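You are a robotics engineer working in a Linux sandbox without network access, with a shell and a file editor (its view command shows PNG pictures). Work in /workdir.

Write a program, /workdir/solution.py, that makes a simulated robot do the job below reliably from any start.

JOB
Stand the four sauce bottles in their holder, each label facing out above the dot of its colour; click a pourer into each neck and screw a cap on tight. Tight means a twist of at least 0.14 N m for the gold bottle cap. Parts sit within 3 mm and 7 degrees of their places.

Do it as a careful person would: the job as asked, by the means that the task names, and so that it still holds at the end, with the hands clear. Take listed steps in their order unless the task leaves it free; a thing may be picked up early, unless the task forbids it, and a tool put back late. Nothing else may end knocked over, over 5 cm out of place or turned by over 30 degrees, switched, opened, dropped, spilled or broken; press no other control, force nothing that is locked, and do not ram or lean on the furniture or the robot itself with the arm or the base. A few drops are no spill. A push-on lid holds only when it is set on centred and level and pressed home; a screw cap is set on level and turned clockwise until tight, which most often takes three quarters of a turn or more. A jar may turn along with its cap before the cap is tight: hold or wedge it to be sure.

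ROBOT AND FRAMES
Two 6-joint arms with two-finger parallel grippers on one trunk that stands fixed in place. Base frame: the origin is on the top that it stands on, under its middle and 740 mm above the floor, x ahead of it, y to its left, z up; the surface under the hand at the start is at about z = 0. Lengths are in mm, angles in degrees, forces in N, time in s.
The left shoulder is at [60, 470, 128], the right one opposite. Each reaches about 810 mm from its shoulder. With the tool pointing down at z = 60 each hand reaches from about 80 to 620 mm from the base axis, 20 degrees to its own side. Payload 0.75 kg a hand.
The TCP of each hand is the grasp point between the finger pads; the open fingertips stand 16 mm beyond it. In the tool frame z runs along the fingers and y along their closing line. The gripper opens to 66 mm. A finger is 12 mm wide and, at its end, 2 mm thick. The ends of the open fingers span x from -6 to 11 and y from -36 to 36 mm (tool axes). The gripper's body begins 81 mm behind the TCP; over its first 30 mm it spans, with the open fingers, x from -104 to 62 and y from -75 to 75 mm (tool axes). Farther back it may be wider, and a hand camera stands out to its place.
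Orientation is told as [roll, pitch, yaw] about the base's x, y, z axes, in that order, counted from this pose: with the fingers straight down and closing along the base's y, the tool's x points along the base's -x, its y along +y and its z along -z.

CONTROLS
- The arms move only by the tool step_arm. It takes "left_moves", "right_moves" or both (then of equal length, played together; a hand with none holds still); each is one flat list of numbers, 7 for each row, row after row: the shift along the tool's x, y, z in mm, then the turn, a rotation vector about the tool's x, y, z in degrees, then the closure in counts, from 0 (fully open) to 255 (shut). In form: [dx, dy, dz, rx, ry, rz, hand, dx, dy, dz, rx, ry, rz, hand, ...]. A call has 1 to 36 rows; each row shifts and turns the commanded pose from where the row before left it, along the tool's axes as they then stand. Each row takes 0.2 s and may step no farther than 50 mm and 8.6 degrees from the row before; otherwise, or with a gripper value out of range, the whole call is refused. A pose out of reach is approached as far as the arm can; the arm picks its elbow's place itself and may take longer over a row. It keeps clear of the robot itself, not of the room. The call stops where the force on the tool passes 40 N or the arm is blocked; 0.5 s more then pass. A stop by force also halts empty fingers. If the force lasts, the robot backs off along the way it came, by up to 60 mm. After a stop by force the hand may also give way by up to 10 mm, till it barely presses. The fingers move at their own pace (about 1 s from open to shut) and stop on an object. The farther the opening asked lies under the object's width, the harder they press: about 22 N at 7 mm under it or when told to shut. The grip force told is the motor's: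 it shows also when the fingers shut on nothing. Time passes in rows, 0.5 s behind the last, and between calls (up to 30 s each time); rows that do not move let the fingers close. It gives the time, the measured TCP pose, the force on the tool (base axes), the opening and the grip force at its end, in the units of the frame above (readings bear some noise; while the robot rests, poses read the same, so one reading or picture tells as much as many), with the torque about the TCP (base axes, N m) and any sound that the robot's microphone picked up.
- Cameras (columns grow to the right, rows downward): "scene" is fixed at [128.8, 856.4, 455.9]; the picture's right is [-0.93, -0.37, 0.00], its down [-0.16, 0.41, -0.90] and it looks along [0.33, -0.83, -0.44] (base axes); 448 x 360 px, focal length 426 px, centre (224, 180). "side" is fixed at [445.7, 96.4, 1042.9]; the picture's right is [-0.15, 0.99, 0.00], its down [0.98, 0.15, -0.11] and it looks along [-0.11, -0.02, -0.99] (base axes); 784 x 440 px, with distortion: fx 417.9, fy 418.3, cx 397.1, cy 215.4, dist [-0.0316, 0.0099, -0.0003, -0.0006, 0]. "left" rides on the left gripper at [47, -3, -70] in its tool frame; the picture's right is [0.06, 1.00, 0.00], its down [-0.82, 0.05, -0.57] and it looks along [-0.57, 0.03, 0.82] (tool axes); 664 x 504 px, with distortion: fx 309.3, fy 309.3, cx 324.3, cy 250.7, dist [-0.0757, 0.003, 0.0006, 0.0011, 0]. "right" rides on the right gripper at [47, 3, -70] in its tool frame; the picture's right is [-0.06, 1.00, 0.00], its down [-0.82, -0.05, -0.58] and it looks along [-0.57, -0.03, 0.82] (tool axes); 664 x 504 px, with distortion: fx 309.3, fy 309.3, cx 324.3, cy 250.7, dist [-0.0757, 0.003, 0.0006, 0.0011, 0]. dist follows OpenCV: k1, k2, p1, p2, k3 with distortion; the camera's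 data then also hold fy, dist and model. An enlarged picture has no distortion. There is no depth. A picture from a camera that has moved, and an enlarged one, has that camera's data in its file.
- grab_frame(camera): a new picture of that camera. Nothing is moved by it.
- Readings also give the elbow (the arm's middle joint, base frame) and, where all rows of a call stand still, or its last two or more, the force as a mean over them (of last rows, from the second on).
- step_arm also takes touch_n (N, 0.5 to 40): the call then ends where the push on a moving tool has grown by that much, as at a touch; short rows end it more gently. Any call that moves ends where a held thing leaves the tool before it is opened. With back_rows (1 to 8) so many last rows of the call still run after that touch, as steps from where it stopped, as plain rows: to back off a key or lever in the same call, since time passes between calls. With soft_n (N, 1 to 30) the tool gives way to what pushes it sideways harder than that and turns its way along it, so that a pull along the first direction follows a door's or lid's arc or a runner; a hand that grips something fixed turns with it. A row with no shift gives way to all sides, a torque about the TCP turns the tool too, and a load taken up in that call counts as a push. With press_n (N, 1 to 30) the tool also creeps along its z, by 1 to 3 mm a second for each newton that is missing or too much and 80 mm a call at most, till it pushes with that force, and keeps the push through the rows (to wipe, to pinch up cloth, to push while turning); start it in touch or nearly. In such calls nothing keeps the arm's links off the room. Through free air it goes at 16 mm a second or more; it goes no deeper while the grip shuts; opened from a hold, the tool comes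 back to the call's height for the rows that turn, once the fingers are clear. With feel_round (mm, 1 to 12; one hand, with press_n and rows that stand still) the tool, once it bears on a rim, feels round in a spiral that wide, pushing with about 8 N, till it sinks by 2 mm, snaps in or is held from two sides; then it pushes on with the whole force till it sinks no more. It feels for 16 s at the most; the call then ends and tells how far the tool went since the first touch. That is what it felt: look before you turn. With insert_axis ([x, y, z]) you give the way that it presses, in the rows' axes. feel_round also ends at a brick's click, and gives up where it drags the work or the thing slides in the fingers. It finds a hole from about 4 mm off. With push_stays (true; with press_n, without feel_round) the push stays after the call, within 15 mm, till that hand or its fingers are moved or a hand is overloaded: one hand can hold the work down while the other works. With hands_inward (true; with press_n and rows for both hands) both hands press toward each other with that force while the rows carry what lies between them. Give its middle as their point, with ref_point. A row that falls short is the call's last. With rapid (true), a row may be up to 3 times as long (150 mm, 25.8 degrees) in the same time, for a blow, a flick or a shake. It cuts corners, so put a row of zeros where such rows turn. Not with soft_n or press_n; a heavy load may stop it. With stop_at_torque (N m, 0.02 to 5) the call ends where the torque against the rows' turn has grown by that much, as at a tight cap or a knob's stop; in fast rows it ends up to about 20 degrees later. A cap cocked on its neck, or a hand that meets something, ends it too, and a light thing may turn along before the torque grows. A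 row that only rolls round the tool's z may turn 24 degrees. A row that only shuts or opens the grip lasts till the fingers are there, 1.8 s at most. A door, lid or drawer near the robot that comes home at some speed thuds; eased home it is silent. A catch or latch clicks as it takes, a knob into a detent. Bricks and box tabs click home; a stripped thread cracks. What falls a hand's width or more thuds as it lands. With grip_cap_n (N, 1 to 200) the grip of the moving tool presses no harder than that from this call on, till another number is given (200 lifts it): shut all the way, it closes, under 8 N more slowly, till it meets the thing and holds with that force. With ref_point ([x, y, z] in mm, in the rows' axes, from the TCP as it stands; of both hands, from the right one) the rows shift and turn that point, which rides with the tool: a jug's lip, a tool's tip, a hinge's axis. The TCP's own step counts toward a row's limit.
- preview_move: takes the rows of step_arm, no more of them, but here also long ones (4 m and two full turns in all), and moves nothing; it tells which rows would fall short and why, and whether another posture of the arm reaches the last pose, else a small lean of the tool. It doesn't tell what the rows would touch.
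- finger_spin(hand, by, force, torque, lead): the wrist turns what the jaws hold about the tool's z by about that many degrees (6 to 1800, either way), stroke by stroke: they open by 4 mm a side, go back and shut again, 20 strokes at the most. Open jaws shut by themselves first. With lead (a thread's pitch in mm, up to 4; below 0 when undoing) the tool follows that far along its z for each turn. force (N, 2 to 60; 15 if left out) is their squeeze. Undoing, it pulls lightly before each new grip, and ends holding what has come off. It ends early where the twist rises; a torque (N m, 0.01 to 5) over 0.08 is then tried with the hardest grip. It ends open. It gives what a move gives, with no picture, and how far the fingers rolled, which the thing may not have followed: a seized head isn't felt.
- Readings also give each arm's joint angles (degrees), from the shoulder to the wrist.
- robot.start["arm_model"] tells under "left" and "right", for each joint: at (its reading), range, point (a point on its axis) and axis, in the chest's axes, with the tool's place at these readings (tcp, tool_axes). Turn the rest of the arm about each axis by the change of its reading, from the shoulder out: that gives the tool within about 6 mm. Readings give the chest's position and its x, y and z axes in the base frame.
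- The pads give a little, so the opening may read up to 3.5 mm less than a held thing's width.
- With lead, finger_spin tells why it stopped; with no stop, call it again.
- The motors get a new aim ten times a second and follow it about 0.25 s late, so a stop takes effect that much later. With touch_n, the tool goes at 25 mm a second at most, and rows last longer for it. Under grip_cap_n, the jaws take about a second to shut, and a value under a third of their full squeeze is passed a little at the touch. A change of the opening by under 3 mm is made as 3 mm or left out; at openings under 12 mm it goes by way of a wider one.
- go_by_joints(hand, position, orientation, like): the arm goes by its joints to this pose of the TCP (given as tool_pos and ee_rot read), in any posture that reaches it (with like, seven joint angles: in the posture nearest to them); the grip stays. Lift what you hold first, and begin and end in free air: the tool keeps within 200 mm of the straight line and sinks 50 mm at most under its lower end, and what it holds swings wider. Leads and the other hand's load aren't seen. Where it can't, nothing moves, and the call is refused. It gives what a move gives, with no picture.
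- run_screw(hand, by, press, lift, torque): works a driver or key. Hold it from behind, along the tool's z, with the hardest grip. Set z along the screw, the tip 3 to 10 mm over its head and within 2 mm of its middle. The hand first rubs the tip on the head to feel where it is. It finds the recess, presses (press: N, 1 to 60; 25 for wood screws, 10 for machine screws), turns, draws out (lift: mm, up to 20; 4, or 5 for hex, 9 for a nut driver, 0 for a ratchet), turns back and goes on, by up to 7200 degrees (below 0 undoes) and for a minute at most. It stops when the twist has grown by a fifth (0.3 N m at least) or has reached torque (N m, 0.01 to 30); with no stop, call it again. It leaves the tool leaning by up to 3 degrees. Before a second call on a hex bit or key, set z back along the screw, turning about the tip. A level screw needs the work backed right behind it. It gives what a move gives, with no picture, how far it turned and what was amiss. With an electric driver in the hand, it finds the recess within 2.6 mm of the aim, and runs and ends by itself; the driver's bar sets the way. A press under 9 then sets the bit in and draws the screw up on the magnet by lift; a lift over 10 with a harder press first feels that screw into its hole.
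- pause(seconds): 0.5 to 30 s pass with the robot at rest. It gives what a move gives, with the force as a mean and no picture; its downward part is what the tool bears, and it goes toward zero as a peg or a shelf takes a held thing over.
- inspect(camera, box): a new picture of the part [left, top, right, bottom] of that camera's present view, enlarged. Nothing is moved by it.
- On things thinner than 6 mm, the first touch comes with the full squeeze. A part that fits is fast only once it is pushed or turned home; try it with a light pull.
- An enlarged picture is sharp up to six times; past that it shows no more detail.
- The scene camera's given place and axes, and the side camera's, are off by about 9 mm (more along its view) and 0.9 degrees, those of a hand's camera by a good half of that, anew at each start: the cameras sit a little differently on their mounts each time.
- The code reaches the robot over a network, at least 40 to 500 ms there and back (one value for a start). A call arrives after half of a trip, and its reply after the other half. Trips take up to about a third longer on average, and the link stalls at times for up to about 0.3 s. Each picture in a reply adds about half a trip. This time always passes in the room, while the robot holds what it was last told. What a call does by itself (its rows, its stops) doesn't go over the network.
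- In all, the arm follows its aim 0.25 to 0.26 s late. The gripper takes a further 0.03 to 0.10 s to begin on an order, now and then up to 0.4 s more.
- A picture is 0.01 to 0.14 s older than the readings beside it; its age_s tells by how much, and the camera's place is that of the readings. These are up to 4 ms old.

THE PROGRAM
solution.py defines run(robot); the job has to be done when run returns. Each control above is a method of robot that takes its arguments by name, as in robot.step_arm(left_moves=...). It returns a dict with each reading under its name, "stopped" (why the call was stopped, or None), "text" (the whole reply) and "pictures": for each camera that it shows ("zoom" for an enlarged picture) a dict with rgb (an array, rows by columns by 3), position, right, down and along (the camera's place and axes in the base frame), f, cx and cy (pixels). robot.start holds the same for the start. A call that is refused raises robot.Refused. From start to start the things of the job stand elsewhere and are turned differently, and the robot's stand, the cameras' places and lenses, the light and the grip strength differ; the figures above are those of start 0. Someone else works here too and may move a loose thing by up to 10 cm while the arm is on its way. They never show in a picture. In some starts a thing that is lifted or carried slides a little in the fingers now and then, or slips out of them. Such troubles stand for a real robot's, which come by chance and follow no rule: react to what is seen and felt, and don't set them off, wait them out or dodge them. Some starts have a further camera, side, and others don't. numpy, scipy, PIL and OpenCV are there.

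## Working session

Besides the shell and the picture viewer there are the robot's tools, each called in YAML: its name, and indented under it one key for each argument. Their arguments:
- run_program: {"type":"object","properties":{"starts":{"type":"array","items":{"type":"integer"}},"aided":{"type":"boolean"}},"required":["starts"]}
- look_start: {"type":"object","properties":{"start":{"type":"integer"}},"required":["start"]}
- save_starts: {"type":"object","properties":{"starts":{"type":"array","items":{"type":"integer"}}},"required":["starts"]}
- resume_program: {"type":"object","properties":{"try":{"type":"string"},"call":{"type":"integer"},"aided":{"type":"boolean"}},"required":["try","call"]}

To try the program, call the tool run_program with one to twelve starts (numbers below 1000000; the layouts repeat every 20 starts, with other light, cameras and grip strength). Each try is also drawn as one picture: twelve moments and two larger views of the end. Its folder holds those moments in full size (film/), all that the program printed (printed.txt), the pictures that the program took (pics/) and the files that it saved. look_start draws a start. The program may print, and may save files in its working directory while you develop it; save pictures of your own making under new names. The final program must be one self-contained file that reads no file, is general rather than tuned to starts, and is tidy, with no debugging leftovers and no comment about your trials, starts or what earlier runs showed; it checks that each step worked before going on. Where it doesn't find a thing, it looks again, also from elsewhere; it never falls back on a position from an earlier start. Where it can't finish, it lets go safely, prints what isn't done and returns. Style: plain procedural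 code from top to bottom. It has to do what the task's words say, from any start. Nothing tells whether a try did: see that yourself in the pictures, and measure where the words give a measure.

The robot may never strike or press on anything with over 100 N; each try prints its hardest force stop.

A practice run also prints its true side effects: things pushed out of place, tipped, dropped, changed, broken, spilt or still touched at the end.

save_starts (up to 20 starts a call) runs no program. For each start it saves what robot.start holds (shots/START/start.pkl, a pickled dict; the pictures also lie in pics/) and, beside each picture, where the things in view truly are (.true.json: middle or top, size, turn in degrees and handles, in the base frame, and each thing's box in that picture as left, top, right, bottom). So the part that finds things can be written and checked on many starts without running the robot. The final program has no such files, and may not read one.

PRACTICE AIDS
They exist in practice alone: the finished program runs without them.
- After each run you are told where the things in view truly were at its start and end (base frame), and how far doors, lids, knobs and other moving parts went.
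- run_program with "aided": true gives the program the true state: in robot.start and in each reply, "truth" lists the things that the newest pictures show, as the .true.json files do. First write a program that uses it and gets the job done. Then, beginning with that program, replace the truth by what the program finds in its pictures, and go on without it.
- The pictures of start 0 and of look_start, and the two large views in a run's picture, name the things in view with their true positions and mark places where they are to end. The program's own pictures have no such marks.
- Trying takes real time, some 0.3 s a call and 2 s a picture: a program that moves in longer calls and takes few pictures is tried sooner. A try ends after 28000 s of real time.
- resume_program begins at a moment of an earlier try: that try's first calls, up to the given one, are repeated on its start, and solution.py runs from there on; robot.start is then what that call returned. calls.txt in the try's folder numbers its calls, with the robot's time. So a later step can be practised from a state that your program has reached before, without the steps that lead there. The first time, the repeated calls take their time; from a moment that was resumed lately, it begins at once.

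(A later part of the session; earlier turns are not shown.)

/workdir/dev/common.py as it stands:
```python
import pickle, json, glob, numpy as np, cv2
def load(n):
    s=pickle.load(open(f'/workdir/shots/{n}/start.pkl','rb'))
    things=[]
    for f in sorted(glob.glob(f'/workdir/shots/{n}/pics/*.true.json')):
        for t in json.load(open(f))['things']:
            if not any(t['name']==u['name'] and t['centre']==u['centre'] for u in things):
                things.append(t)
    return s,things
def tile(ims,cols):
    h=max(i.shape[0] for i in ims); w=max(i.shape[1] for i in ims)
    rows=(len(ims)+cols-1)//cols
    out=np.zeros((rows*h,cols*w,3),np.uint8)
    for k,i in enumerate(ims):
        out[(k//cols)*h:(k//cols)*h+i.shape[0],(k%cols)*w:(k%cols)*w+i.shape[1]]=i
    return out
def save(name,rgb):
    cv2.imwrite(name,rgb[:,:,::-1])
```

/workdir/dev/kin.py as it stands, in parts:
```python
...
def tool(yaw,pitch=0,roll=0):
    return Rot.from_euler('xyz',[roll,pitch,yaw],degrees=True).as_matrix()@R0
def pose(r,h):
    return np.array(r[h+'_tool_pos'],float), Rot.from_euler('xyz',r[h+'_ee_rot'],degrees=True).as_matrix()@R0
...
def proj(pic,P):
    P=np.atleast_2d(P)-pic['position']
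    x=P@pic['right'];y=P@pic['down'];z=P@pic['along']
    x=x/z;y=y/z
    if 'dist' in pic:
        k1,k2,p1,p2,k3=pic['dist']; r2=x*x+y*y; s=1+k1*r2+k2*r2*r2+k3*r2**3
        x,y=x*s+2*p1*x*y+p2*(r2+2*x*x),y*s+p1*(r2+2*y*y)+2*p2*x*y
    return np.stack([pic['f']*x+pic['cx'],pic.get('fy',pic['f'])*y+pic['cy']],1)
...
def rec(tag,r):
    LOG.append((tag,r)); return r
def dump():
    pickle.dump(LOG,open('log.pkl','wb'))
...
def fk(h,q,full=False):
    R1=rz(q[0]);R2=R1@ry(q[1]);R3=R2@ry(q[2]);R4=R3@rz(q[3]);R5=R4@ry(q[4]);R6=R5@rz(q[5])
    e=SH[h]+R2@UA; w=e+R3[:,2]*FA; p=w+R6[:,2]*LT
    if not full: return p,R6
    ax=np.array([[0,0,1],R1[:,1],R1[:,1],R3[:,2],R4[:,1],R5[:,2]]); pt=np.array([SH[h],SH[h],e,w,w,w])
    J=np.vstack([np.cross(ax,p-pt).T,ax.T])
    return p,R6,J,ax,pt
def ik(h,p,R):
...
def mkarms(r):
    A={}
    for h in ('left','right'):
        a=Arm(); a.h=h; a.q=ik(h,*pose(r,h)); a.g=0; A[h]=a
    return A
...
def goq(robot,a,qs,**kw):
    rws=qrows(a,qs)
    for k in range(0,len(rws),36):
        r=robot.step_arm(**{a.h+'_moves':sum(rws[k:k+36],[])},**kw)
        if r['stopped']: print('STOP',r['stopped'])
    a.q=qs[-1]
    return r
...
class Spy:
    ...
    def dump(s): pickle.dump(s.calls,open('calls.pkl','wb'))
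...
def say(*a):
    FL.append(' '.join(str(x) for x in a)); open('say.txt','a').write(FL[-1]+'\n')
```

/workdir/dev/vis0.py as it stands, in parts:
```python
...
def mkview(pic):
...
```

```bash
cd /workdir; cat > dev/e4.py <<'EOF'
import re
def run(robot):
    robot=Spy(robot)
    r=robot.start; rec('start',r); A=mkarms(r)
    pic=r['pictures']['scene']
    h='left';a=A[h]
    goq(robot,A['right'],[ik('right',np.array([330,-480,300.]),tool(0))])
    P=np.array([280,330,150.])
    d=P-pic['position']; az=np.degrees(np.arctan2(d[1],d[0]))
    for yaw,g in ((az,0),(az+90,0),(az,255),(az,128)):
        a.g=g
        r=goq(robot,a,[ik(h,P+[0,0,60],tool(yaw))]*5)
        r=robot.pause(seconds=1)
        u=proj(pic,P+[0,0,160])[0]; s=150*pic['f']/np.linalg.norm(d)
        z=robot.inspect(camera='scene',box=[int(max(0,u[0]-s)),int(max(0,u[1]-s)),int(u[0]+s),int(u[1]+s)])
        rec(('grip',yaw,g),dict(r,pictures=z['pictures']))
        z=robot.grab_frame(camera=h); rec(('hand',yaw,g),dict(r,pictures=z['pictures']))
        z=robot.inspect(camera=h,box=[190,130,470,300]); rec(('handzoom',yaw,g),dict(r,pictures=z['pictures']))
    a.g=0
    r=goq(robot,a,[ik(h,np.array([280,150,220.]),tool(-60))]*3)
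    p0,R0_=fk(h,a.q)
    for z in (20,70,125,200):
      for phi in (-15,15,50,85):
        out=[]
        for yaw in range(-225,100,45):
            e=np.array([np.cos(np.radians(phi)),np.sin(np.radians(phi)),0])
            R=tool(yaw); p=e*230+[0,0,z]
            m=list(R0_.T@(p-p0))+list(np.degrees(Rot.from_matrix(R0_.T@R).as_rotvec()))+[0]
            m+=(list(R.T@(-e*6))+[0,0,0,0])*30
            t=robot.preview_move(left_moves=[float(x) for x in m])['text']
            k=re.search(r'row (\d+): ([^;]*)',t)
            out.append('%d%s'%(230-6*(int(k[1])-1),'' if 'body' in k[2] else k[2][-6:]) if k else 'ok')
        say(z,phi,out)
    dump()
EOF
cat dev/kin.py dev/e4.py > solution.py
```

```text
(no output)
```

run_program:
  starts: [15]

```text
start 15: the program ran to its end; ended at 66 s after 152 calls; force stops 0; side effects: none; picture: runs/006_start15/film.png
truly, at the start (base frame, mm): oak bottle holder middle [427.0, -33.0, 16.0], turned -87.0 degrees; chocolate sauce bottle middle [181.0, -164.0, 52.0], turned 91.0 degrees; raspberry sauce bottle middle [353.0, 313.0, 52.0], turned -74.0 degrees; lemon sauce bottle middle [220.0, 0.0, 52.0], turned 51.0 degrees; blueberry sauce bottle middle [282.0, 170.0, 52.0], turned 42.0 degrees; white pourer middle [590.0, 399.0, 12.0], turned -83.0 degrees; white pourer middle [455.0, 275.0, 12.0], turned 167.0 degrees; white pourer middle [296.0, 63.0, 12.0], turned 115.0 degrees; white pourer middle [540.0, 278.0, 12.0], turned 90.0 degrees; gold bottle cap middle [507.0, -4.0, 16.0], turned 97.0 degrees; gold bottle cap middle [517.0, -314.0, 16.0], turned 10.0 degrees; gold bottle cap middle [280.0, -323.0, 16.0], turned -119.0 degrees; gold bottle cap middle [335.0, -188.0, 16.0],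 turned 166.0 degrees; bottling leaflet middle [645.0, 12.0, 133.0], turned -91.0 degrees
truly, at the end (base frame, mm): oak bottle holder middle [427.0, -33.0, 16.0], turned -87.0 degrees; chocolate sauce bottle middle [181.0, -164.0, 52.0], turned 91.0 degrees; raspberry sauce bottle middle [353.0, 313.0, 52.0], turned -74.0 degrees; lemon sauce bottle middle [220.0, 0.0, 52.0], turned 51.0 degrees; blueberry sauce bottle middle [282.0, 170.0, 52.0], turned 42.0 degrees; white pourer middle [590.0, 399.0, 12.0], turned -83.0 degrees; white pourer middle [455.0, 275.0, 12.0], turned 167.0 degrees; white pourer middle [296.0, 63.0, 12.0], turned 115.0 degrees; white pourer middle [540.0, 278.0, 12.0], turned 90.0 degrees; gold bottle cap middle [507.0, -4.0, 16.0], turned 97.0 degrees; gold bottle cap middle [517.0, -314.0, 16.0], turned 10.0 degrees; gold bottle cap middle [280.0, -323.0, 16.0], turned -119.0 degrees; gold bottle cap middle [335.0, -188.0, 16.0], turned 166.0 degrees; bottling leaflet middle [645.0, 12.0, 133.0], turned -91.0 degrees
```

```bash
cd /workdir; cat runs/006_start15/say.txt; python3 -c "
import sys; sys.path.insert(0,'dev')
from common import *
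L=pickle.load(open('runs/006_start15/log.pkl','rb'))
for t,r in L[1:4]+L[7:8]+L[10:11]: print(t,r['left_grip_width'])
ims=[list(L[i][1]['pictures'].values())[0]['rgb'] for i in (1,4,7,3,12,9)]
ims=[np.clip(255*(i/255.)**.6,0,255).astype('u1') for i in ims]
ims=[cv2.resize(i,(474,360),interpolation=cv2.INTER_AREA) if i.shape[0]>400 else i for i in ims]
save('view/a.png',tile(ims,3))
"
```

```text
20 -15 ['182', '182', '182', '182', '182', '182', '182', '182']
20 15 ['158', '158', '158', '158', '158', '164', '158', '164']
20 50 ['200', '200', '200', '200', '200', '200', '200', '200']
20 85 ['230', '230', '230', '230', '230', '230', '230', '230']
70 -15 ['182', '182', '182', '182', '182', '182', '182', '182']
70 15 ['164', '158', '158', '158', '158', '164', '164', '164']
70 50 ['200', '206', '200', '200', '200', '200', '200', '200']
70 85 ['230', '230', '230', '230', '230', '230', '230', '230']
125 -15 ['182', '182', '182', '182', '182', '182', '182', '182']
125 15 ['164', '158', '158', '164', '158', '164', '164', '164']
125 50 ['206', '206', '200', '200', '200', '200', '200', '200']
125 85 ['230', '230', '230', '230', '230', '230', '230', '230']
200 -15 ['230etched', '230etched', '230etched', '230etched', '230etched', '230etched', '230etched', '230etched']
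200 15 ['164', '164', '164', '164', '158', '164', '164', '164']
200 50 ['206', '206', '206', '206', '206', '206', '206', '206']
200 85 ['230', '230', '230', '230', '230', '230', '230', '230']
('grip', np.float64(89.35730839484384), 0) 66.0
('hand', np.float64(89.35730839484384), 0) 66.0
('handzoom', np.float64(89.35730839484384), 0) 66.0
('grip', np.float64(89.35730839484384), 255) 0.0
('grip', np.float64(89.35730839484384), 128) 33.1
```

View /workdir/view/a.png

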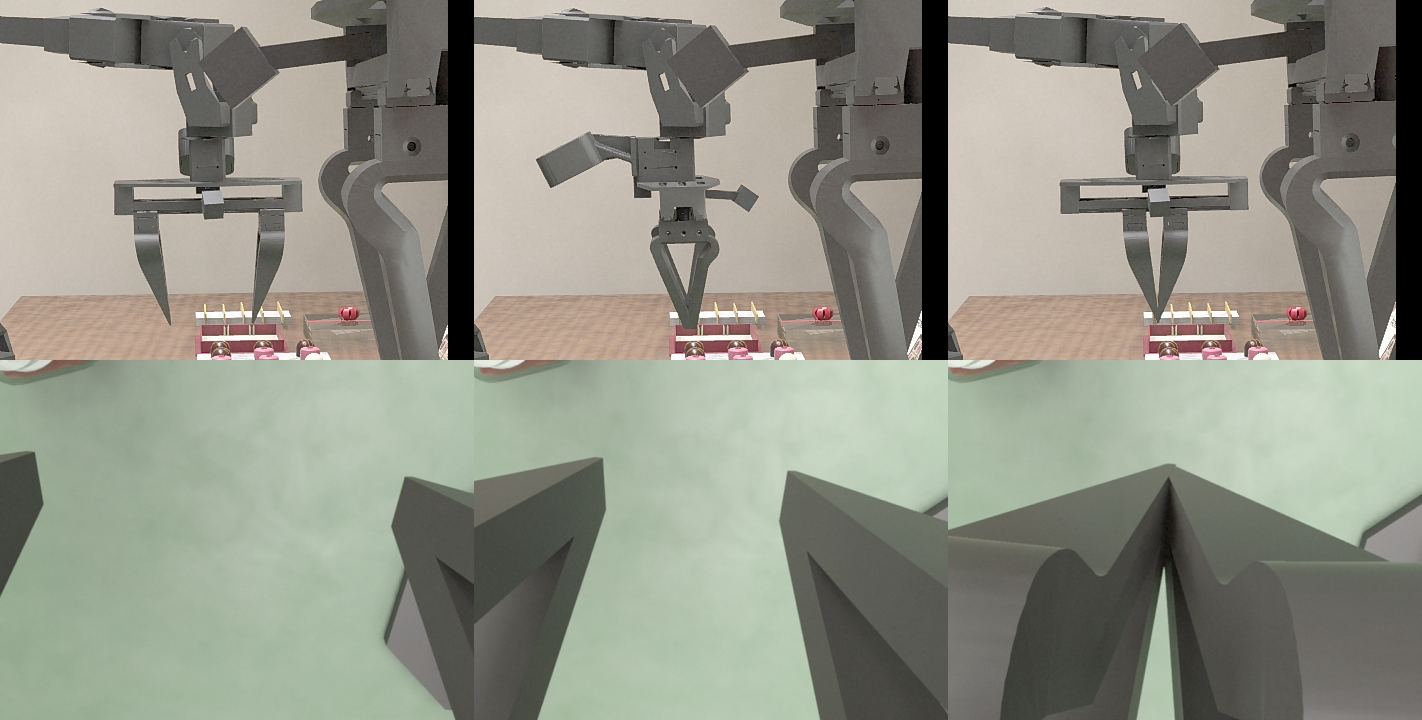

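```bash
cd /workdir; cat > dev/m7.py <<'EOF'
import sys; sys.path.insert(0,'/workdir/dev')
from vis0 import *
from scipy.optimize import least_squares
np.set_printoptions(precision=2,suppress=True,linewidth=190)
L=pickle.load(open('runs/006_start15/log.pkl','rb'))
obs=[]
for i in (2,5,11):
    t,r=L[i];pic=r['pictures']['left'];v=mkview(pic);p,R=pose(r,'left')
    v.R=R.T@v.R;v.p=R.T@(v.p-p);w=r['left_grip_width']/2
    g=cv2.GaussianBlur(pic['rgb'][...,1].astype('f4'),(0,0),.7)
    big=cv2.resize(g,None,fx=4,fy=4,interpolation=cv2.INTER_CUBIC)
    m=(big<95).astype('u1')
    for c in cv2.findContours(m,cv2.RETR_EXTERNAL,cv2.CHAIN_APPROX_NONE)[0]:
        if len(c)<2000: continue
        a=cv2.approxPolyDP(c,3,True)[:,0]/4-.375
        print(t[2],w,a[(a[:,1]<420)&(a[:,1]>150)].round(1).tolist())
    print(v.p,v.R.T.ravel())
save('view/a.png',np.clip(255*(L[11][1]['pictures']['left']['rgb']/255.)**.6,0,255).astype('u1'))
EOF
python3 dev/m7.py
```

```text
0 33.0 [[663.4, 217.1], [645.9, 215.6], [616.1, 210.9], [602.4, 170.4], [594.9, 165.4], [516.1, 156.9], [476.9, 182.9], [469.9, 186.1], [431.4, 176.1], [429.9, 178.1], [423.1, 203.6], [430.6, 231.9], [421.4, 260.4], [418.4, 273.6], [452.4, 312.6], [457.1, 314.9], [458.9, 317.1], [473.6, 366.1], [472.4, 367.1], [458.4, 367.4], [285.4, 359.9], [145.1, 349.4], [144.1, 347.9], [160.9, 307.9], [213.6, 192.1], [209.9, 165.9], [207.6, 161.1], [196.1, 162.1], [111.1, 177.1], [-0.4, 199.4], [-0.4, 295.4], [34.9, 295.6], [133.6, 236.1], [135.4, 236.1], [134.1, 238.6], [59.1, 318.4], [41.9, 339.1], [33.9, 339.4], [25.1, 349.1], [24.6, 351.9], [28.1, 357.4], [25.6, 366.9], [4.1, 409.1], [1.9, 411.4], [-0.4, 411.1], [141.6, 418.6], [157.4, 403.1], [157.1, 402.1], [151.4, 402.4], [140.6, 407.9], [135.6, 408.9], [121.9, 408.4], [120.9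, 404.1], [122.4, 398.4], [124.1, 395.9], [127.1, 394.9], [161.6, 398.9], [163.1, 400.1], [199.4, 415.4], [200.4, 411.9], [198.6, 408.9], [197.6, 401.1], [192.1, 391.6], [194.4, 387.6], [193.1, 382.4], [188.9, 373.1], [185.9, 370.6], [186.1, 369.1], [192.9, 368.9], [195.1, 370.9], [197.6, 379.6], [197.4, 385.4], [201.1, 391.9], [205.1, 411.6], [210.9, 408.1], [208.9, 406.1], [204.9, 396.9], [203.9, 383.9], [199.9, 378.4], [199.6, 374.1], [197.9, 370.6], [201.4, 369.1], [213.9, 371.9], [221.9, 370.6], [226.9, 372.1], [226.6, 373.1], [229.4, 371.4], [239.1, 372.9], [235.9, 379.6], [236.4, 387.4], [237.9, 389.4], [240.6, 406.9], [243.1, 409.9], [245.9, 407.4], [244.9, 402.4], [247.1, 400.4], [245.9, 391.9], [244.1, 389.4], [246.4, 387.9], [247.9, 384.4], [246.6, 383.1], [247.1, 381.1], [245.6, 377.4], [241.4, 373.1], [250.6, 373.1], [249.1, 375.9], [249.1, 379.6], [253.1, 389.6], [250.4, 393.1], [249.4, 396.6], [251.4, 399.4], [254.6, 400.1], [255.1, 401.4], [250.4, 405.1], [249.9, 409.4], [251.1, 412.6], [253.4, 414.4], [256.6, 413.6], [258.1, 406.6], [255.9, 402.9], [256.9, 398.4], [256.4, 391.4], [258.4, 385.9], [258.1, 380.1], [256.9, 376.1], [254.4, 374.1], [255.1, 373.1], [377.1, 378.9], [426.6, 379.9], [446.4, 381.6], [466.4, 381.4], [469.1, 382.6], [465.9, 386.1], [465.4, 390.1], [471.4, 382.4], [476.9, 381.6], [478.4, 383.4], [478.9, 388.4], [474.1, 394.4], [473.1, 399.6], [474.6, 399.6], [479.6, 393.4], [481.1, 393.9], [488.1, 415.9], [487.9, 418.9], [663.4, 340.1], [644.6, 350.9], [639.6, 352.1], [637.6, 354.9], [608.9, 370.9], [592.4, 377.9], [589.6, 377.4], [581.9, 383.4], [580.1, 382.6], [577.1, 375.4], [578.1, 373.4], [599.4, 361.9], [609.9, 357.6], [618.1, 351.9], [653.1, 332.4], [663.4, 332.6]]
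[ 48.94  -2.33 -69.02] [ 0.06  1.    0.   -0.82  0.05 -0.57 -0.57  0.03  0.82]
0 33.0 [[431.1, 176.6], [423.4, 205.9], [463.9, 331.4], [663.4, 393.4], [655.1, 399.1], [650.9, 404.6], [643.9, 410.1], [640.1, 411.4], [621.4, 417.4], [623.6, 417.1], [629.9, 411.4], [635.6, 405.4], [631.1, 396.4], [621.9, 384.4], [616.1, 378.9], [613.4, 380.6], [611.1, 384.6], [605.9, 380.9], [604.9, 384.9], [580.4, 385.4], [579.1, 383.6], [579.4, 381.6], [577.6, 379.9], [578.4, 377.9], [586.1, 375.6], [599.9, 375.4], [595.9, 366.4], [598.6, 363.1], [598.6, 360.9], [603.6, 359.1], [602.9, 356.4], [597.6, 349.9], [582.4, 344.9], [572.1, 345.4], [558.4, 348.6], [539.9, 320.4], [534.1, 314.9], [491.9, 257.4], [493.4, 256.4], [582.6, 324.9], [663.4, 332.1], [663.4, 247.4], [657.6, 248.1], [653.1, 247.1], [613.1, 232.4], [545.6, 210.4], [436.1, 177.1]]
0 33.0 [[207.9, 162.1], [204.4, 161.6], [124.1, 175.4], [-0.4, 200.1], [-0.4, 295.1], [20.6, 295.9], [45.6, 333.1], [45.1, 335.9], [36.4, 345.1], [33.9, 344.6], [30.9, 341.6], [22.9, 342.4], [17.9, 339.4], [17.4, 336.4], [15.6, 334.9], [8.9, 334.4], [7.6, 335.1], [5.6, 342.4], [8.4, 340.6], [10.9, 341.1], [9.1, 346.9], [6.1, 349.4], [-0.4, 349.6], [-0.4, 354.4], [29.1, 358.4], [25.9, 366.9], [22.4, 370.4], [21.9, 373.4], [3.9, 408.6], [1.6, 411.1], [-0.4, 411.1], [207.1, 408.1], [231.1, 409.1], [236.9, 406.9], [243.1, 384.6], [254.6, 377.9], [256.6, 373.4], [270.6, 373.6], [276.9, 376.1], [283.1, 375.4], [285.9, 376.9], [289.9, 376.9], [292.4, 379.6], [298.9, 380.6], [300.1, 373.4], [299.6, 368.9], [292.4, 370.9], [290.1, 369.1], [285.9, 369.9], [282.9, 368.4], [260.4, 367.6], [255.4, 368.6], [253.9, 366.9], [251.1, 341.6], [280.4, 322.6], [282.4, 318.4], [282.6, 299.9], [280.9, 280.9], [281.9, 266.9], [225.9, 219.1], [223.4, 217.9], [204.4, 216.9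], [202.9, 215.9], [203.1, 213.1], [212.6, 192.6]]
[ 47.4   -1.32 -69.44] [ 0.06  1.    0.   -0.82  0.05 -0.58 -0.57  0.03  0.82]
128 16.55 [[663.4, 218.4], [618.6, 212.6], [615.9, 207.9], [603.9, 171.1], [596.9, 166.1], [518.1, 157.4], [455.1, 197.9], [384.9, 174.1], [376.9, 172.9], [371.9, 203.4], [404.1, 362.6], [403.1, 366.4], [260.1, 358.9], [215.6, 354.6], [215.4, 352.4], [226.1, 317.1], [265.6, 195.9], [264.4, 167.1], [263.1, 164.4], [249.4, 166.1], [149.4, 188.1], [77.6, 205.1], [66.9, 208.6], [-0.4, 203.1], [-0.4, 233.4], [4.9, 233.4], [9.1, 236.1], [11.4, 235.1], [13.1, 236.9], [17.1, 236.9], [18.1, 238.6], [19.9, 235.4], [21.9, 234.6], [21.9, 236.4], [19.1, 238.9], [19.1, 240.6], [14.4, 248.1], [7.4, 263.4], [-0.4, 286.9], [197.1, 417.9], [208.9, 376.1], [211.9, 369.9], [265.4, 373.6], [405.9, 380.6], [407.1, 382.1]]
[ 49.23  -2.53 -69.35] [ 0.06  1.   -0.   -0.82  0.05 -0.58 -0.57  0.03  0.82]
```

View /workdir/view/a.png

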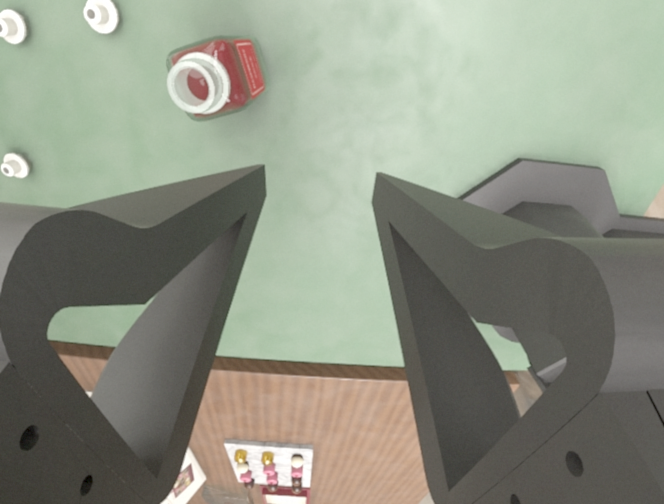

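```bash
cd /workdir; ls; ls dev runs view | head -100; cat dev/kin.py
```

```text
dev
pics
runs
shots
solution.py
start0
view
dev:
common.py
e2.py
e3.py
e4.py
kin.py
m1.py
m2.py
m3.py
m4.py
m5.py
m6.py
m7.py
poses_004_start3.pkl
poses_005_start11.pkl
poses_005_start16.pkl
poses_005_start4.pkl
vis0.py

runs:
002_start0
003_start5
004_start11
004_start16
004_start3
004_start4
005_start11
005_start16
005_start4
006_start15

view:
a.png
b.png
left.png
right.png
scene.png
side_a.png
side_b.png
side_c.png
import time, pickle
import numpy as np, cv2
from scipy.spatial.transform import Rotation as Rot
R0=np.diag([-1.,1,-1])
def rv(v): return Rot.from_rotvec(v).as_matrix()
def Rz(d): return rv([0,0,np.radians(d)])
def tool(yaw,pitch=0,roll=0):
    return Rot.from_euler('xyz',[roll,pitch,yaw],degrees=True).as_matrix()@R0
def pose(r,h):
    return np.array(r[h+'_tool_pos'],float), Rot.from_euler('xyz',r[h+'_ee_rot'],degrees=True).as_matrix()@R0
def rows(p,R,p2,R2,g,step=30,ang=7):
    w=Rot.from_matrix(R.T@R2).as_rotvec()
    n=int(max(1,np.ceil(np.linalg.norm(p2-p)/step),np.ceil(np.degrees(np.linalg.norm(w))/ang)))
    out=[]
    for i in range(n):
        Ri=R@rv(w*i/n)
        out+=list(Ri.T@(p2-p)/n)+list(np.degrees(w)/n)+[g]
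    return [float(x) for x in out]
def proj(pic,P):
    P=np.atleast_2d(P)-pic['position']
    x=P@pic['right'];y=P@pic['down'];z=P@pic['along']
    x=x/z;y=y/z
    if 'dist' in pic:
        k1,k2,p1,p2,k3=pic['dist']; r2=x*x+y*y; s=1+k1*r2+k2*r2*r2+k3*r2**3
        x,y=x*s+2*p1*x*y+p2*(r2+2*x*x),y*s+p1*(r2+2*y*y)+2*p2*x*y
    return np.stack([pic['f']*x+pic['cx'],pic.get('fy',pic['f'])*y+pic['cy']],1)
LOG=[]
def rec(tag,r):
    LOG.append((tag,r)); return r
def dump():
    pickle.dump(LOG,open('log.pkl','wb'))
SG={'left':-1.,'right':1.}
SH={'left':np.array([60,470,128.]),'right':np.array([60,-470,128.])}
UA=np.array([59.55,0,300.]);FA=300.;LT=199.8
def rz(a):
    c,s=np.cos(a),np.sin(a); return np.array([[c,-s,0],[s,c,0],[0,0,1]])
def ry(a):
    c,s=np.cos(a),np.sin(a); return np.array([[c,0,s],[0,1,0],[-s,0,c]])
def jq(r,h):
    q=np.radians(np.array(r[h+'_joint angles'],float)[[0,1,3,4,5,6]]); q[[0,3,5]]*=SG[h]; return q
def fk(h,q,full=False):
    R1=rz(q[0]);R2=R1@ry(q[1]);R3=R2@ry(q[2]);R4=R3@rz(q[3]);R5=R4@ry(q[4]);R6=R5@rz(q[5])
    e=SH[h]+R2@UA; w=e+R3[:,2]*FA; p=w+R6[:,2]*LT
    if not full: return p,R6
    ax=np.array([[0,0,1],R1[:,1],R1[:,1],R3[:,2],R4[:,1],R5[:,2]]); pt=np.array([SH[h],SH[h],e,w,w,w])
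    J=np.vstack([np.cross(ax,p-pt).T,ax.T])
    return p,R6,J,ax,pt
def ik(h,p,R):
    w=p-R[:,2]*LT-SH[h]; a=np.arctan2(w[1],w[0]); r=np.hypot(w[0],w[1]); d=np.linalg.norm(w)
    L=np.linalg.norm(UA); off=np.arctan2(UA[0],UA[2])
    c=(d*d-L*L-FA*FA)/(2*L*FA)
    if abs(c)>1: return None
    b=np.arccos(c)
    q2=np.arctan2(r,w[2])-np.arctan2(FA*np.sin(b),L+FA*c)-off; q3=b+off
    M=(rz(a)@ry(q2+q3)).T@R
    return np.array([a,q2,q3,np.arctan2(M[1,2],M[0,2]),np.arccos(np.clip(M[2,2],-1,1)),np.arctan2(M[2,1],-M[2,0])])
def wrench(r,h): return np.r_[r[h+'_force'],np.array(r[h+'_ft_torque'])*1000]
class Arm: pass
def mkarms(r):
    A={}
    for h in ('left','right'):
        a=Arm(); a.h=h; a.q=ik(h,*pose(r,h)); a.g=0; A[h]=a
    return A
def qrows(a,qs,step=35,ang=7.5):
    out=[];p,R=fk(a.h,a.q);q0=a.q
    for q in qs:
        p1,R1=fk(a.h,q)
        n=1
        while True:
            P=[fk(a.h,q0+(q-q0)*k/n) for k in range(n+1)]
            m=[(A[1].T@(B[0]-A[0]),np.degrees(Rot.from_matrix(A[1].T@B[1]).as_rotvec())) for A,B in zip(P,P[1:])]
            if all(np.linalg.norm(d)<=step and np.linalg.norm(w)<=ang for d,w in m): break
            n+=1
        out+=[[float(x) for x in (*d,*w,a.g)] for d,w in m]; q0=q
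    return out
def goq(robot,a,qs,**kw):
    rws=qrows(a,qs)
    for k in range(0,len(rws),36):
        r=robot.step_arm(**{a.h+'_moves':sum(rws[k:k+36],[])},**kw)
        if r['stopped']: print('STOP',r['stopped'])
    a.q=qs[-1]
    return r
def dither(q,amp=(0.7,1.5,1.2,0.5,0.9,0.6),n=5):
    amp=np.radians(amp)*[1,1,-1,1,1,1]
    out=[]
    for k in range(n):
        out+=[q+amp*(-1)**k*(1-k/n)]*2
    return out+[q,q]
class Spy:
    def __init__(s,robot): s.r=robot; s.start=robot.start; s.Refused=robot.Refused; s.n=0; s.f=open('trace.txt','w'); s.calls=[]
    def __getattr__(s,name):
        def f(**kw):
            r=getattr(s.r,name)(**kw); s.n+=1
            s.calls.append((s.n,name,kw,{k:v for k,v in r.items() if k not in('pictures','scene','side','left','right')}))
            return r
        return f
    def dump(s): pickle.dump(s.calls,open('calls.pkl','wb'))
FL=[]
def say(*a):
    FL.append(' '.join(str(x) for x in a)); open('say.txt','a').write(FL[-1]+'\n')
```

```bash
cd /workdir; cat dev/common.py; cat dev/vis0.py; cat dev/e4.py
```

```text
import pickle, json, glob, numpy as np, cv2
def load(n):
    s=pickle.load(open(f'/workdir/shots/{n}/start.pkl','rb'))
    things=[]
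    for f in sorted(glob.glob(f'/workdir/shots/{n}/pics/*.true.json')):
        for t in json.load(open(f))['things']:
            if not any(t['name']==u['name'] and t['centre']==u['centre'] for u in things):
                things.append(t)
    return s,things
def tile(ims,cols):
    h=max(i.shape[0] for i in ims); w=max(i.shape[1] for i in ims)
    rows=(len(ims)+cols-1)//cols
    out=np.zeros((rows*h,cols*w,3),np.uint8)
    for k,i in enumerate(ims):
        out[(k//cols)*h:(k//cols)*h+i.shape[0],(k%cols)*w:(k%cols)*w+i.shape[1]]=i
    return out
def save(name,rgb):
    cv2.imwrite(name,rgb[:,:,::-1])
import sys; sys.path.insert(0,'/workdir/dev')
from common import *
from kin import *
from types import SimpleNamespace as NS
def mkview(pic):
    v=NS(f=pic['f'],fy=pic.get('fy',pic['f']),cx=pic['cx'],cy=pic['cy'],dist=np.array(pic.get('dist',np.zeros(5)),float))
    U,_,Vt=np.linalg.svd(np.c_[pic['right'],pic['down'],pic['along']]); v.R=U@Vt; v.p=np.array(pic['position'],float)
    v.rgb=pic['rgb']; s=cv2.GaussianBlur(v.rgb.astype('f4'),(0,0),0.7)
    l=np.log(s+8); a=l[...,0]-l[...,1]; b=l[...,2]-l[...,1]
    g=(a<-0.06)&(b<-0.05)&(b>-0.45)&(l[...,1]>3.8)
    v.a=a-np.median(a[g]); v.b=b-np.median(b[g]); v.l=l[...,1]-np.median(l[...,1][g])
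    v.g=np.median(s[g],0); v.n=s/v.g
    return v
def project(v,P,R=None,p=None):
    R=v.R if R is None else R; p=v.p if p is None else p
    C=(P-p)@R; z=np.maximum(C[...,2],1e-3); x=C[...,0]/z; y=C[...,1]/z
    r2=np.minimum(x*x+y*y,4); k1,k2,p1,p2,k3=v.dist; s=1+r2*(k1+r2*(k2+r2*k3))
    return np.stack([v.f*(x*s+2*p1*x*y+p2*(r2+2*x*x))+v.cx-.5,v.fy*(y*s+p1*(r2+2*y*y)+2*p2*x*y)+v.cy-.5],-1)
def sample(im,uv):
    return cv2.remap(im,uv[...,0].astype('f4'),uv[...,1].astype('f4'),cv2.INTER_LINEAR,borderMode=cv2.BORDER_CONSTANT,borderValue=(np.nan,)*3)
def holder_edges(cam):
    """points, tangents, outward direction, kind; holder frame"""
    E=[]
    def seg(a,b,kind,n):
        a=np.array(a,float);b=np.array(b,float)
        for t in (np.arange(n)+.5)/n: E.append(np.r_[a+(b-a)*(.06+.88*t),(b-a)/np.linalg.norm(b-a),kind])
    C=[(-155,-37),(155,-37),(155,37),(-155,37)]
    for i in range(4):
        a=np.array(C[i]);b=np.array(C[(i+1)%4]);t=(b-a)/np.linalg.norm(b-a);o=np.array([t[1],-t[0]])
        n=int(np.linalg.norm(b-a)/5)
        facing=(cam[:2]-a)@o
        if facing>0:
            seg([*a,0],[*b,0],0,n)
            if facing/cam[2]>0.15: seg([*a,32],[*b,32],1,n)
        else: seg([*a,32],[*b,32],0,n)
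    for x in (-111,-37,37,111):
        m=22.3;C=np.array([(x-m,-m),(x-m,m),(x+m,m),(x+m,-m)])
        for i in range(4):
            a,b=C[i],C[(i+1)%4];t=(b-a)/np.linalg.norm(b-a);o=np.array([t[1],-t[0]])
            slope=((cam[:2]-a)@o)/(cam[2]-10)
            if slope*20*309/np.linalg.norm(cam-[*a,20])/np.hypot(1,slope)<3: continue
            seg([*a,30],[*b,30],2,8)
            n0=len(E); seg([*b,10],[*a,10],3,8)
            for e in E[n0:]:
                up=e[:3]+(cam-e[:3])*22/(cam[2]-10)
                if abs((up[:2]-(a+b)/2)@t)>m-3 or slope>1.5: e[6]=-1
    E=[e for e in E if e[6]>=0]
    return np.array(E)
def measure(v,X,T,kind,w):
    u=project(v,X);t=project(v,X+T)-u; sc=np.linalg.norm(t,axis=1); t/=sc[:,None]
    n=np.c_[-t[:,1],t[:,0]]
    s=np.arange(-w-2,w+2.01,.5)
    uv=u[:,None]+n[:,None]*s[None,:,None]
    P=sum(sample(v.n,uv+t[:,None]*k) for k in (-1,0,1))/3
    wood=P[...,0]-P[...,1]; lum=P[...,1]
    d=np.full(len(X),np.nan)
    for i in range(len(X)):
        if not np.isfinite(P[i]).all(): continue
        if kind[i]==0: F=wood[i]
        else: F=lum[i]
        g=F[:-2]-F[2:]
        A=P[i,:,0]/P[i,:,1]
        ok=np.zeros(len(g),bool)
        k=np.arange(3,len(g)-3)
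        ins=np.clip(k+1-4,0,None);outs=np.clip(k+1+4,None,len(s)-1)
        if kind[i]==0: ok[k]=(A[ins]>1.25)&(A[outs]<1.17)&(lum[i][outs]>.4)
        else: ok[k]=(A[ins]>1.2)&(A[outs]>1.2)
        ok[1:-1]&=(g[1:-1]>=g[:-2])&(g[1:-1]>=g[2:])
        if not ok.any(): continue
        m=g[ok].max()
        if m<.04: continue
        j=np.flatnonzero(ok&(g>=m*1))[0]
        d[i]=s[j+1]+.5*.5*(g[j-1]-g[j+1])/(g[j-1]-2*g[j]+g[j+1]-1e-9)
    return u+n*d[:,None],n
def fit_holder(v,c,yaw,draw=None):
    Rh=Rz(yaw);c=np.r_[c[:2],0]
    R0_,p0=v.R.copy(),v.p.copy()
    # coarse
    wood=np.where((v.a>.3)&(v.a<.9)&(v.b>-.65)&(v.b<-.02),1,np.where(v.l<-.8,0,-1)).astype('f4')
    G=np.array([[x,y,32] for x in np.arange(-175,176,7) for y in np.arange(-56,57,7)],float)
    Wt=np.where((abs(G[:,0])<155)&(abs(G[:,1])<37),1,-1.)
    pk=(abs((G[:,0]+148)%74-37)<23)&(abs(G[:,1])<23)&(abs(G[:,0])<150)
    best=None
    X=G@Rh.T+c
    for dy in (-6,-3,0,3,6):
        Xr=G@Rz(yaw+dy).T+c
        sh=np.array([[x,y,0] for x in range(-36,37,4) for y in range(-36,37,4)])
        uv=project(v,Xr[None]+sh[:,None])
        sc=np.nansum(sample(wood,uv)*Wt,1)
        k=sc.argmax()
        if best is None or sc[k]>best[0]: best=(sc[k],dy,sh[k])
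    v.R=Rz(-best[1])@v.R; v.p=c+Rz(-best[1])@(v.p-c-best[2])
    for w in (12,8,6,4,3,2,2):
        E=holder_edges(Rh.T@(v.p-c)); X=E[:,:3]@Rh.T+c; T=E[:,3:6]@Rh.T
        m,n=measure(v,X,T,E[:,6],w); ok=np.isfinite(m[:,0])
        if ok.sum()<20: return None
        X,m,n=X[ok],m[ok],n[ok]
        for it in range(4):
            f=lambda x:((project(v,X,rv(x[:3])@v.R,v.p+x[3:])-m)*n).sum(1)
            r=f(np.zeros(6));J=np.array([(f(e*1e-4)-r)/1e-4 for e in np.eye(6)]).T
            W=1/(1+(r/(w/6))**2)/.5**2
            pr=np.r_[Rot.from_matrix(v.R@R0_.T).as_rotvec(),v.p-p0];Pi=np.diag([1/.1**2]*3+[1/30**2]*3)
            H=J.T@(J*W[:,None])+Pi
            x=-np.linalg.solve(H,J.T@(W*r)+Pi@pr)
            v.R=rv(x[:3])@v.R;v.p=v.p+x[3:]
    if draw is not None:
        for q,rr in zip(m,r): cv2.circle(draw,tuple((q*16).astype(int)),16,(0,0,255) if abs(rr)<.6 else (255,0,0),-1,shift=4)
    return NS(R=v.R,p=v.p,R0=R0_,p0=p0,cov=np.linalg.inv(H),n=(abs(r)<.6).sum(),tot=len(r),res=[np.median(r[E[ok,6]==k]) for k in range(4)],X=E[ok,:3],kind=E[ok,6],m=m,nn=n,r=r,rms=1.48*np.median(abs(r)))
if __name__=='__main__':
    np.set_printoptions(precision=2,suppress=True,linewidth=170)
    for run in sys.argv[1:]:
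        L=pickle.load(open(f'runs/{run}/log.pkl','rb'))
        hol=[t for t in L[0][1]['truth'] if 'holder' in t['name']][0]
        out=[];ims=[]
        for t,r in L[1:]:
            h=t[1];v=mkview(r['pictures'][h]);im=v.rgb.copy()
            F=fit_holder(v,np.array(hol['centre']),hol['yaw'],im);ims.append(im)
            if F is None: continue
            out.append((h,t[2],t[3],{k:x for k,x in r.items() if k!='pictures'},F))
            if 0: print(h,t[2],np.degrees(jq(r,h)).round(),np.degrees(Rot.from_matrix(F.R@F.R0.T).as_rotvec()),F.p-F.p0,F.n,F.tot,round(F.rms,2),np.degrees(np.sqrt(np.diag(F.cov)[:3])),np.array(F.res))
        pickle.dump(out,open(f'dev/poses_{run}.pkl','wb'))
        if run==sys.argv[1]: save('view/a.png',tile([i[:380] for i in ims[2::12]],2))
import re
def run(robot):
    robot=Spy(robot)
    r=robot.start; rec('start',r); A=mkarms(r)
    pic=r['pictures']['scene']
    h='left';a=A[h]
    goq(robot,A['right'],[ik('right',np.array([330,-480,300.]),tool(0))])
    P=np.array([280,330,150.])
    d=P-pic['position']; az=np.degrees(np.arctan2(d[1],d[0]))
    for yaw,g in ((az,0),(az+90,0),(az,255),(az,128)):
        a.g=g
        r=goq(robot,a,[ik(h,P+[0,0,60],tool(yaw))]*5)
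        r=robot.pause(seconds=1)
        u=proj(pic,P+[0,0,160])[0]; s=150*pic['f']/np.linalg.norm(d)
        z=robot.inspect(camera='scene',box=[int(max(0,u[0]-s)),int(max(0,u[1]-s)),int(u[0]+s),int(u[1]+s)])
        rec(('grip',yaw,g),dict(r,pictures=z['pictures']))
        z=robot.grab_frame(camera=h); rec(('hand',yaw,g),dict(r,pictures=z['pictures']))
        z=robot.inspect(camera=h,box=[190,130,470,300]); rec(('handzoom',yaw,g),dict(r,pictures=z['pictures']))
    a.g=0
    r=goq(robot,a,[ik(h,np.array([280,150,220.]),tool(-60))]*3)
    p0,R0_=fk(h,a.q)
    for z in (20,70,125,200):
      for phi in (-15,15,50,85):
        out=[]
        for yaw in range(-225,100,45):
            e=np.array([np.cos(np.radians(phi)),np.sin(np.radians(phi)),0])
            R=tool(yaw); p=e*230+[0,0,z]
            m=list(R0_.T@(p-p0))+list(np.degrees(Rot.from_matrix(R0_.T@R).as_rotvec()))+[0]
            m+=(list(R.T@(-e*6))+[0,0,0,0])*30
            t=robot.preview_move(left_moves=[float(x) for x in m])['text']
            k=re.search(r'row (\d+): ([^;]*)',t)
            out.append('%d%s'%(230-6*(int(k[1])-1),'' if 'body' in k[2] else k[2][-6:]) if k else 'ok')
        say(z,phi,out)
    dump()
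```

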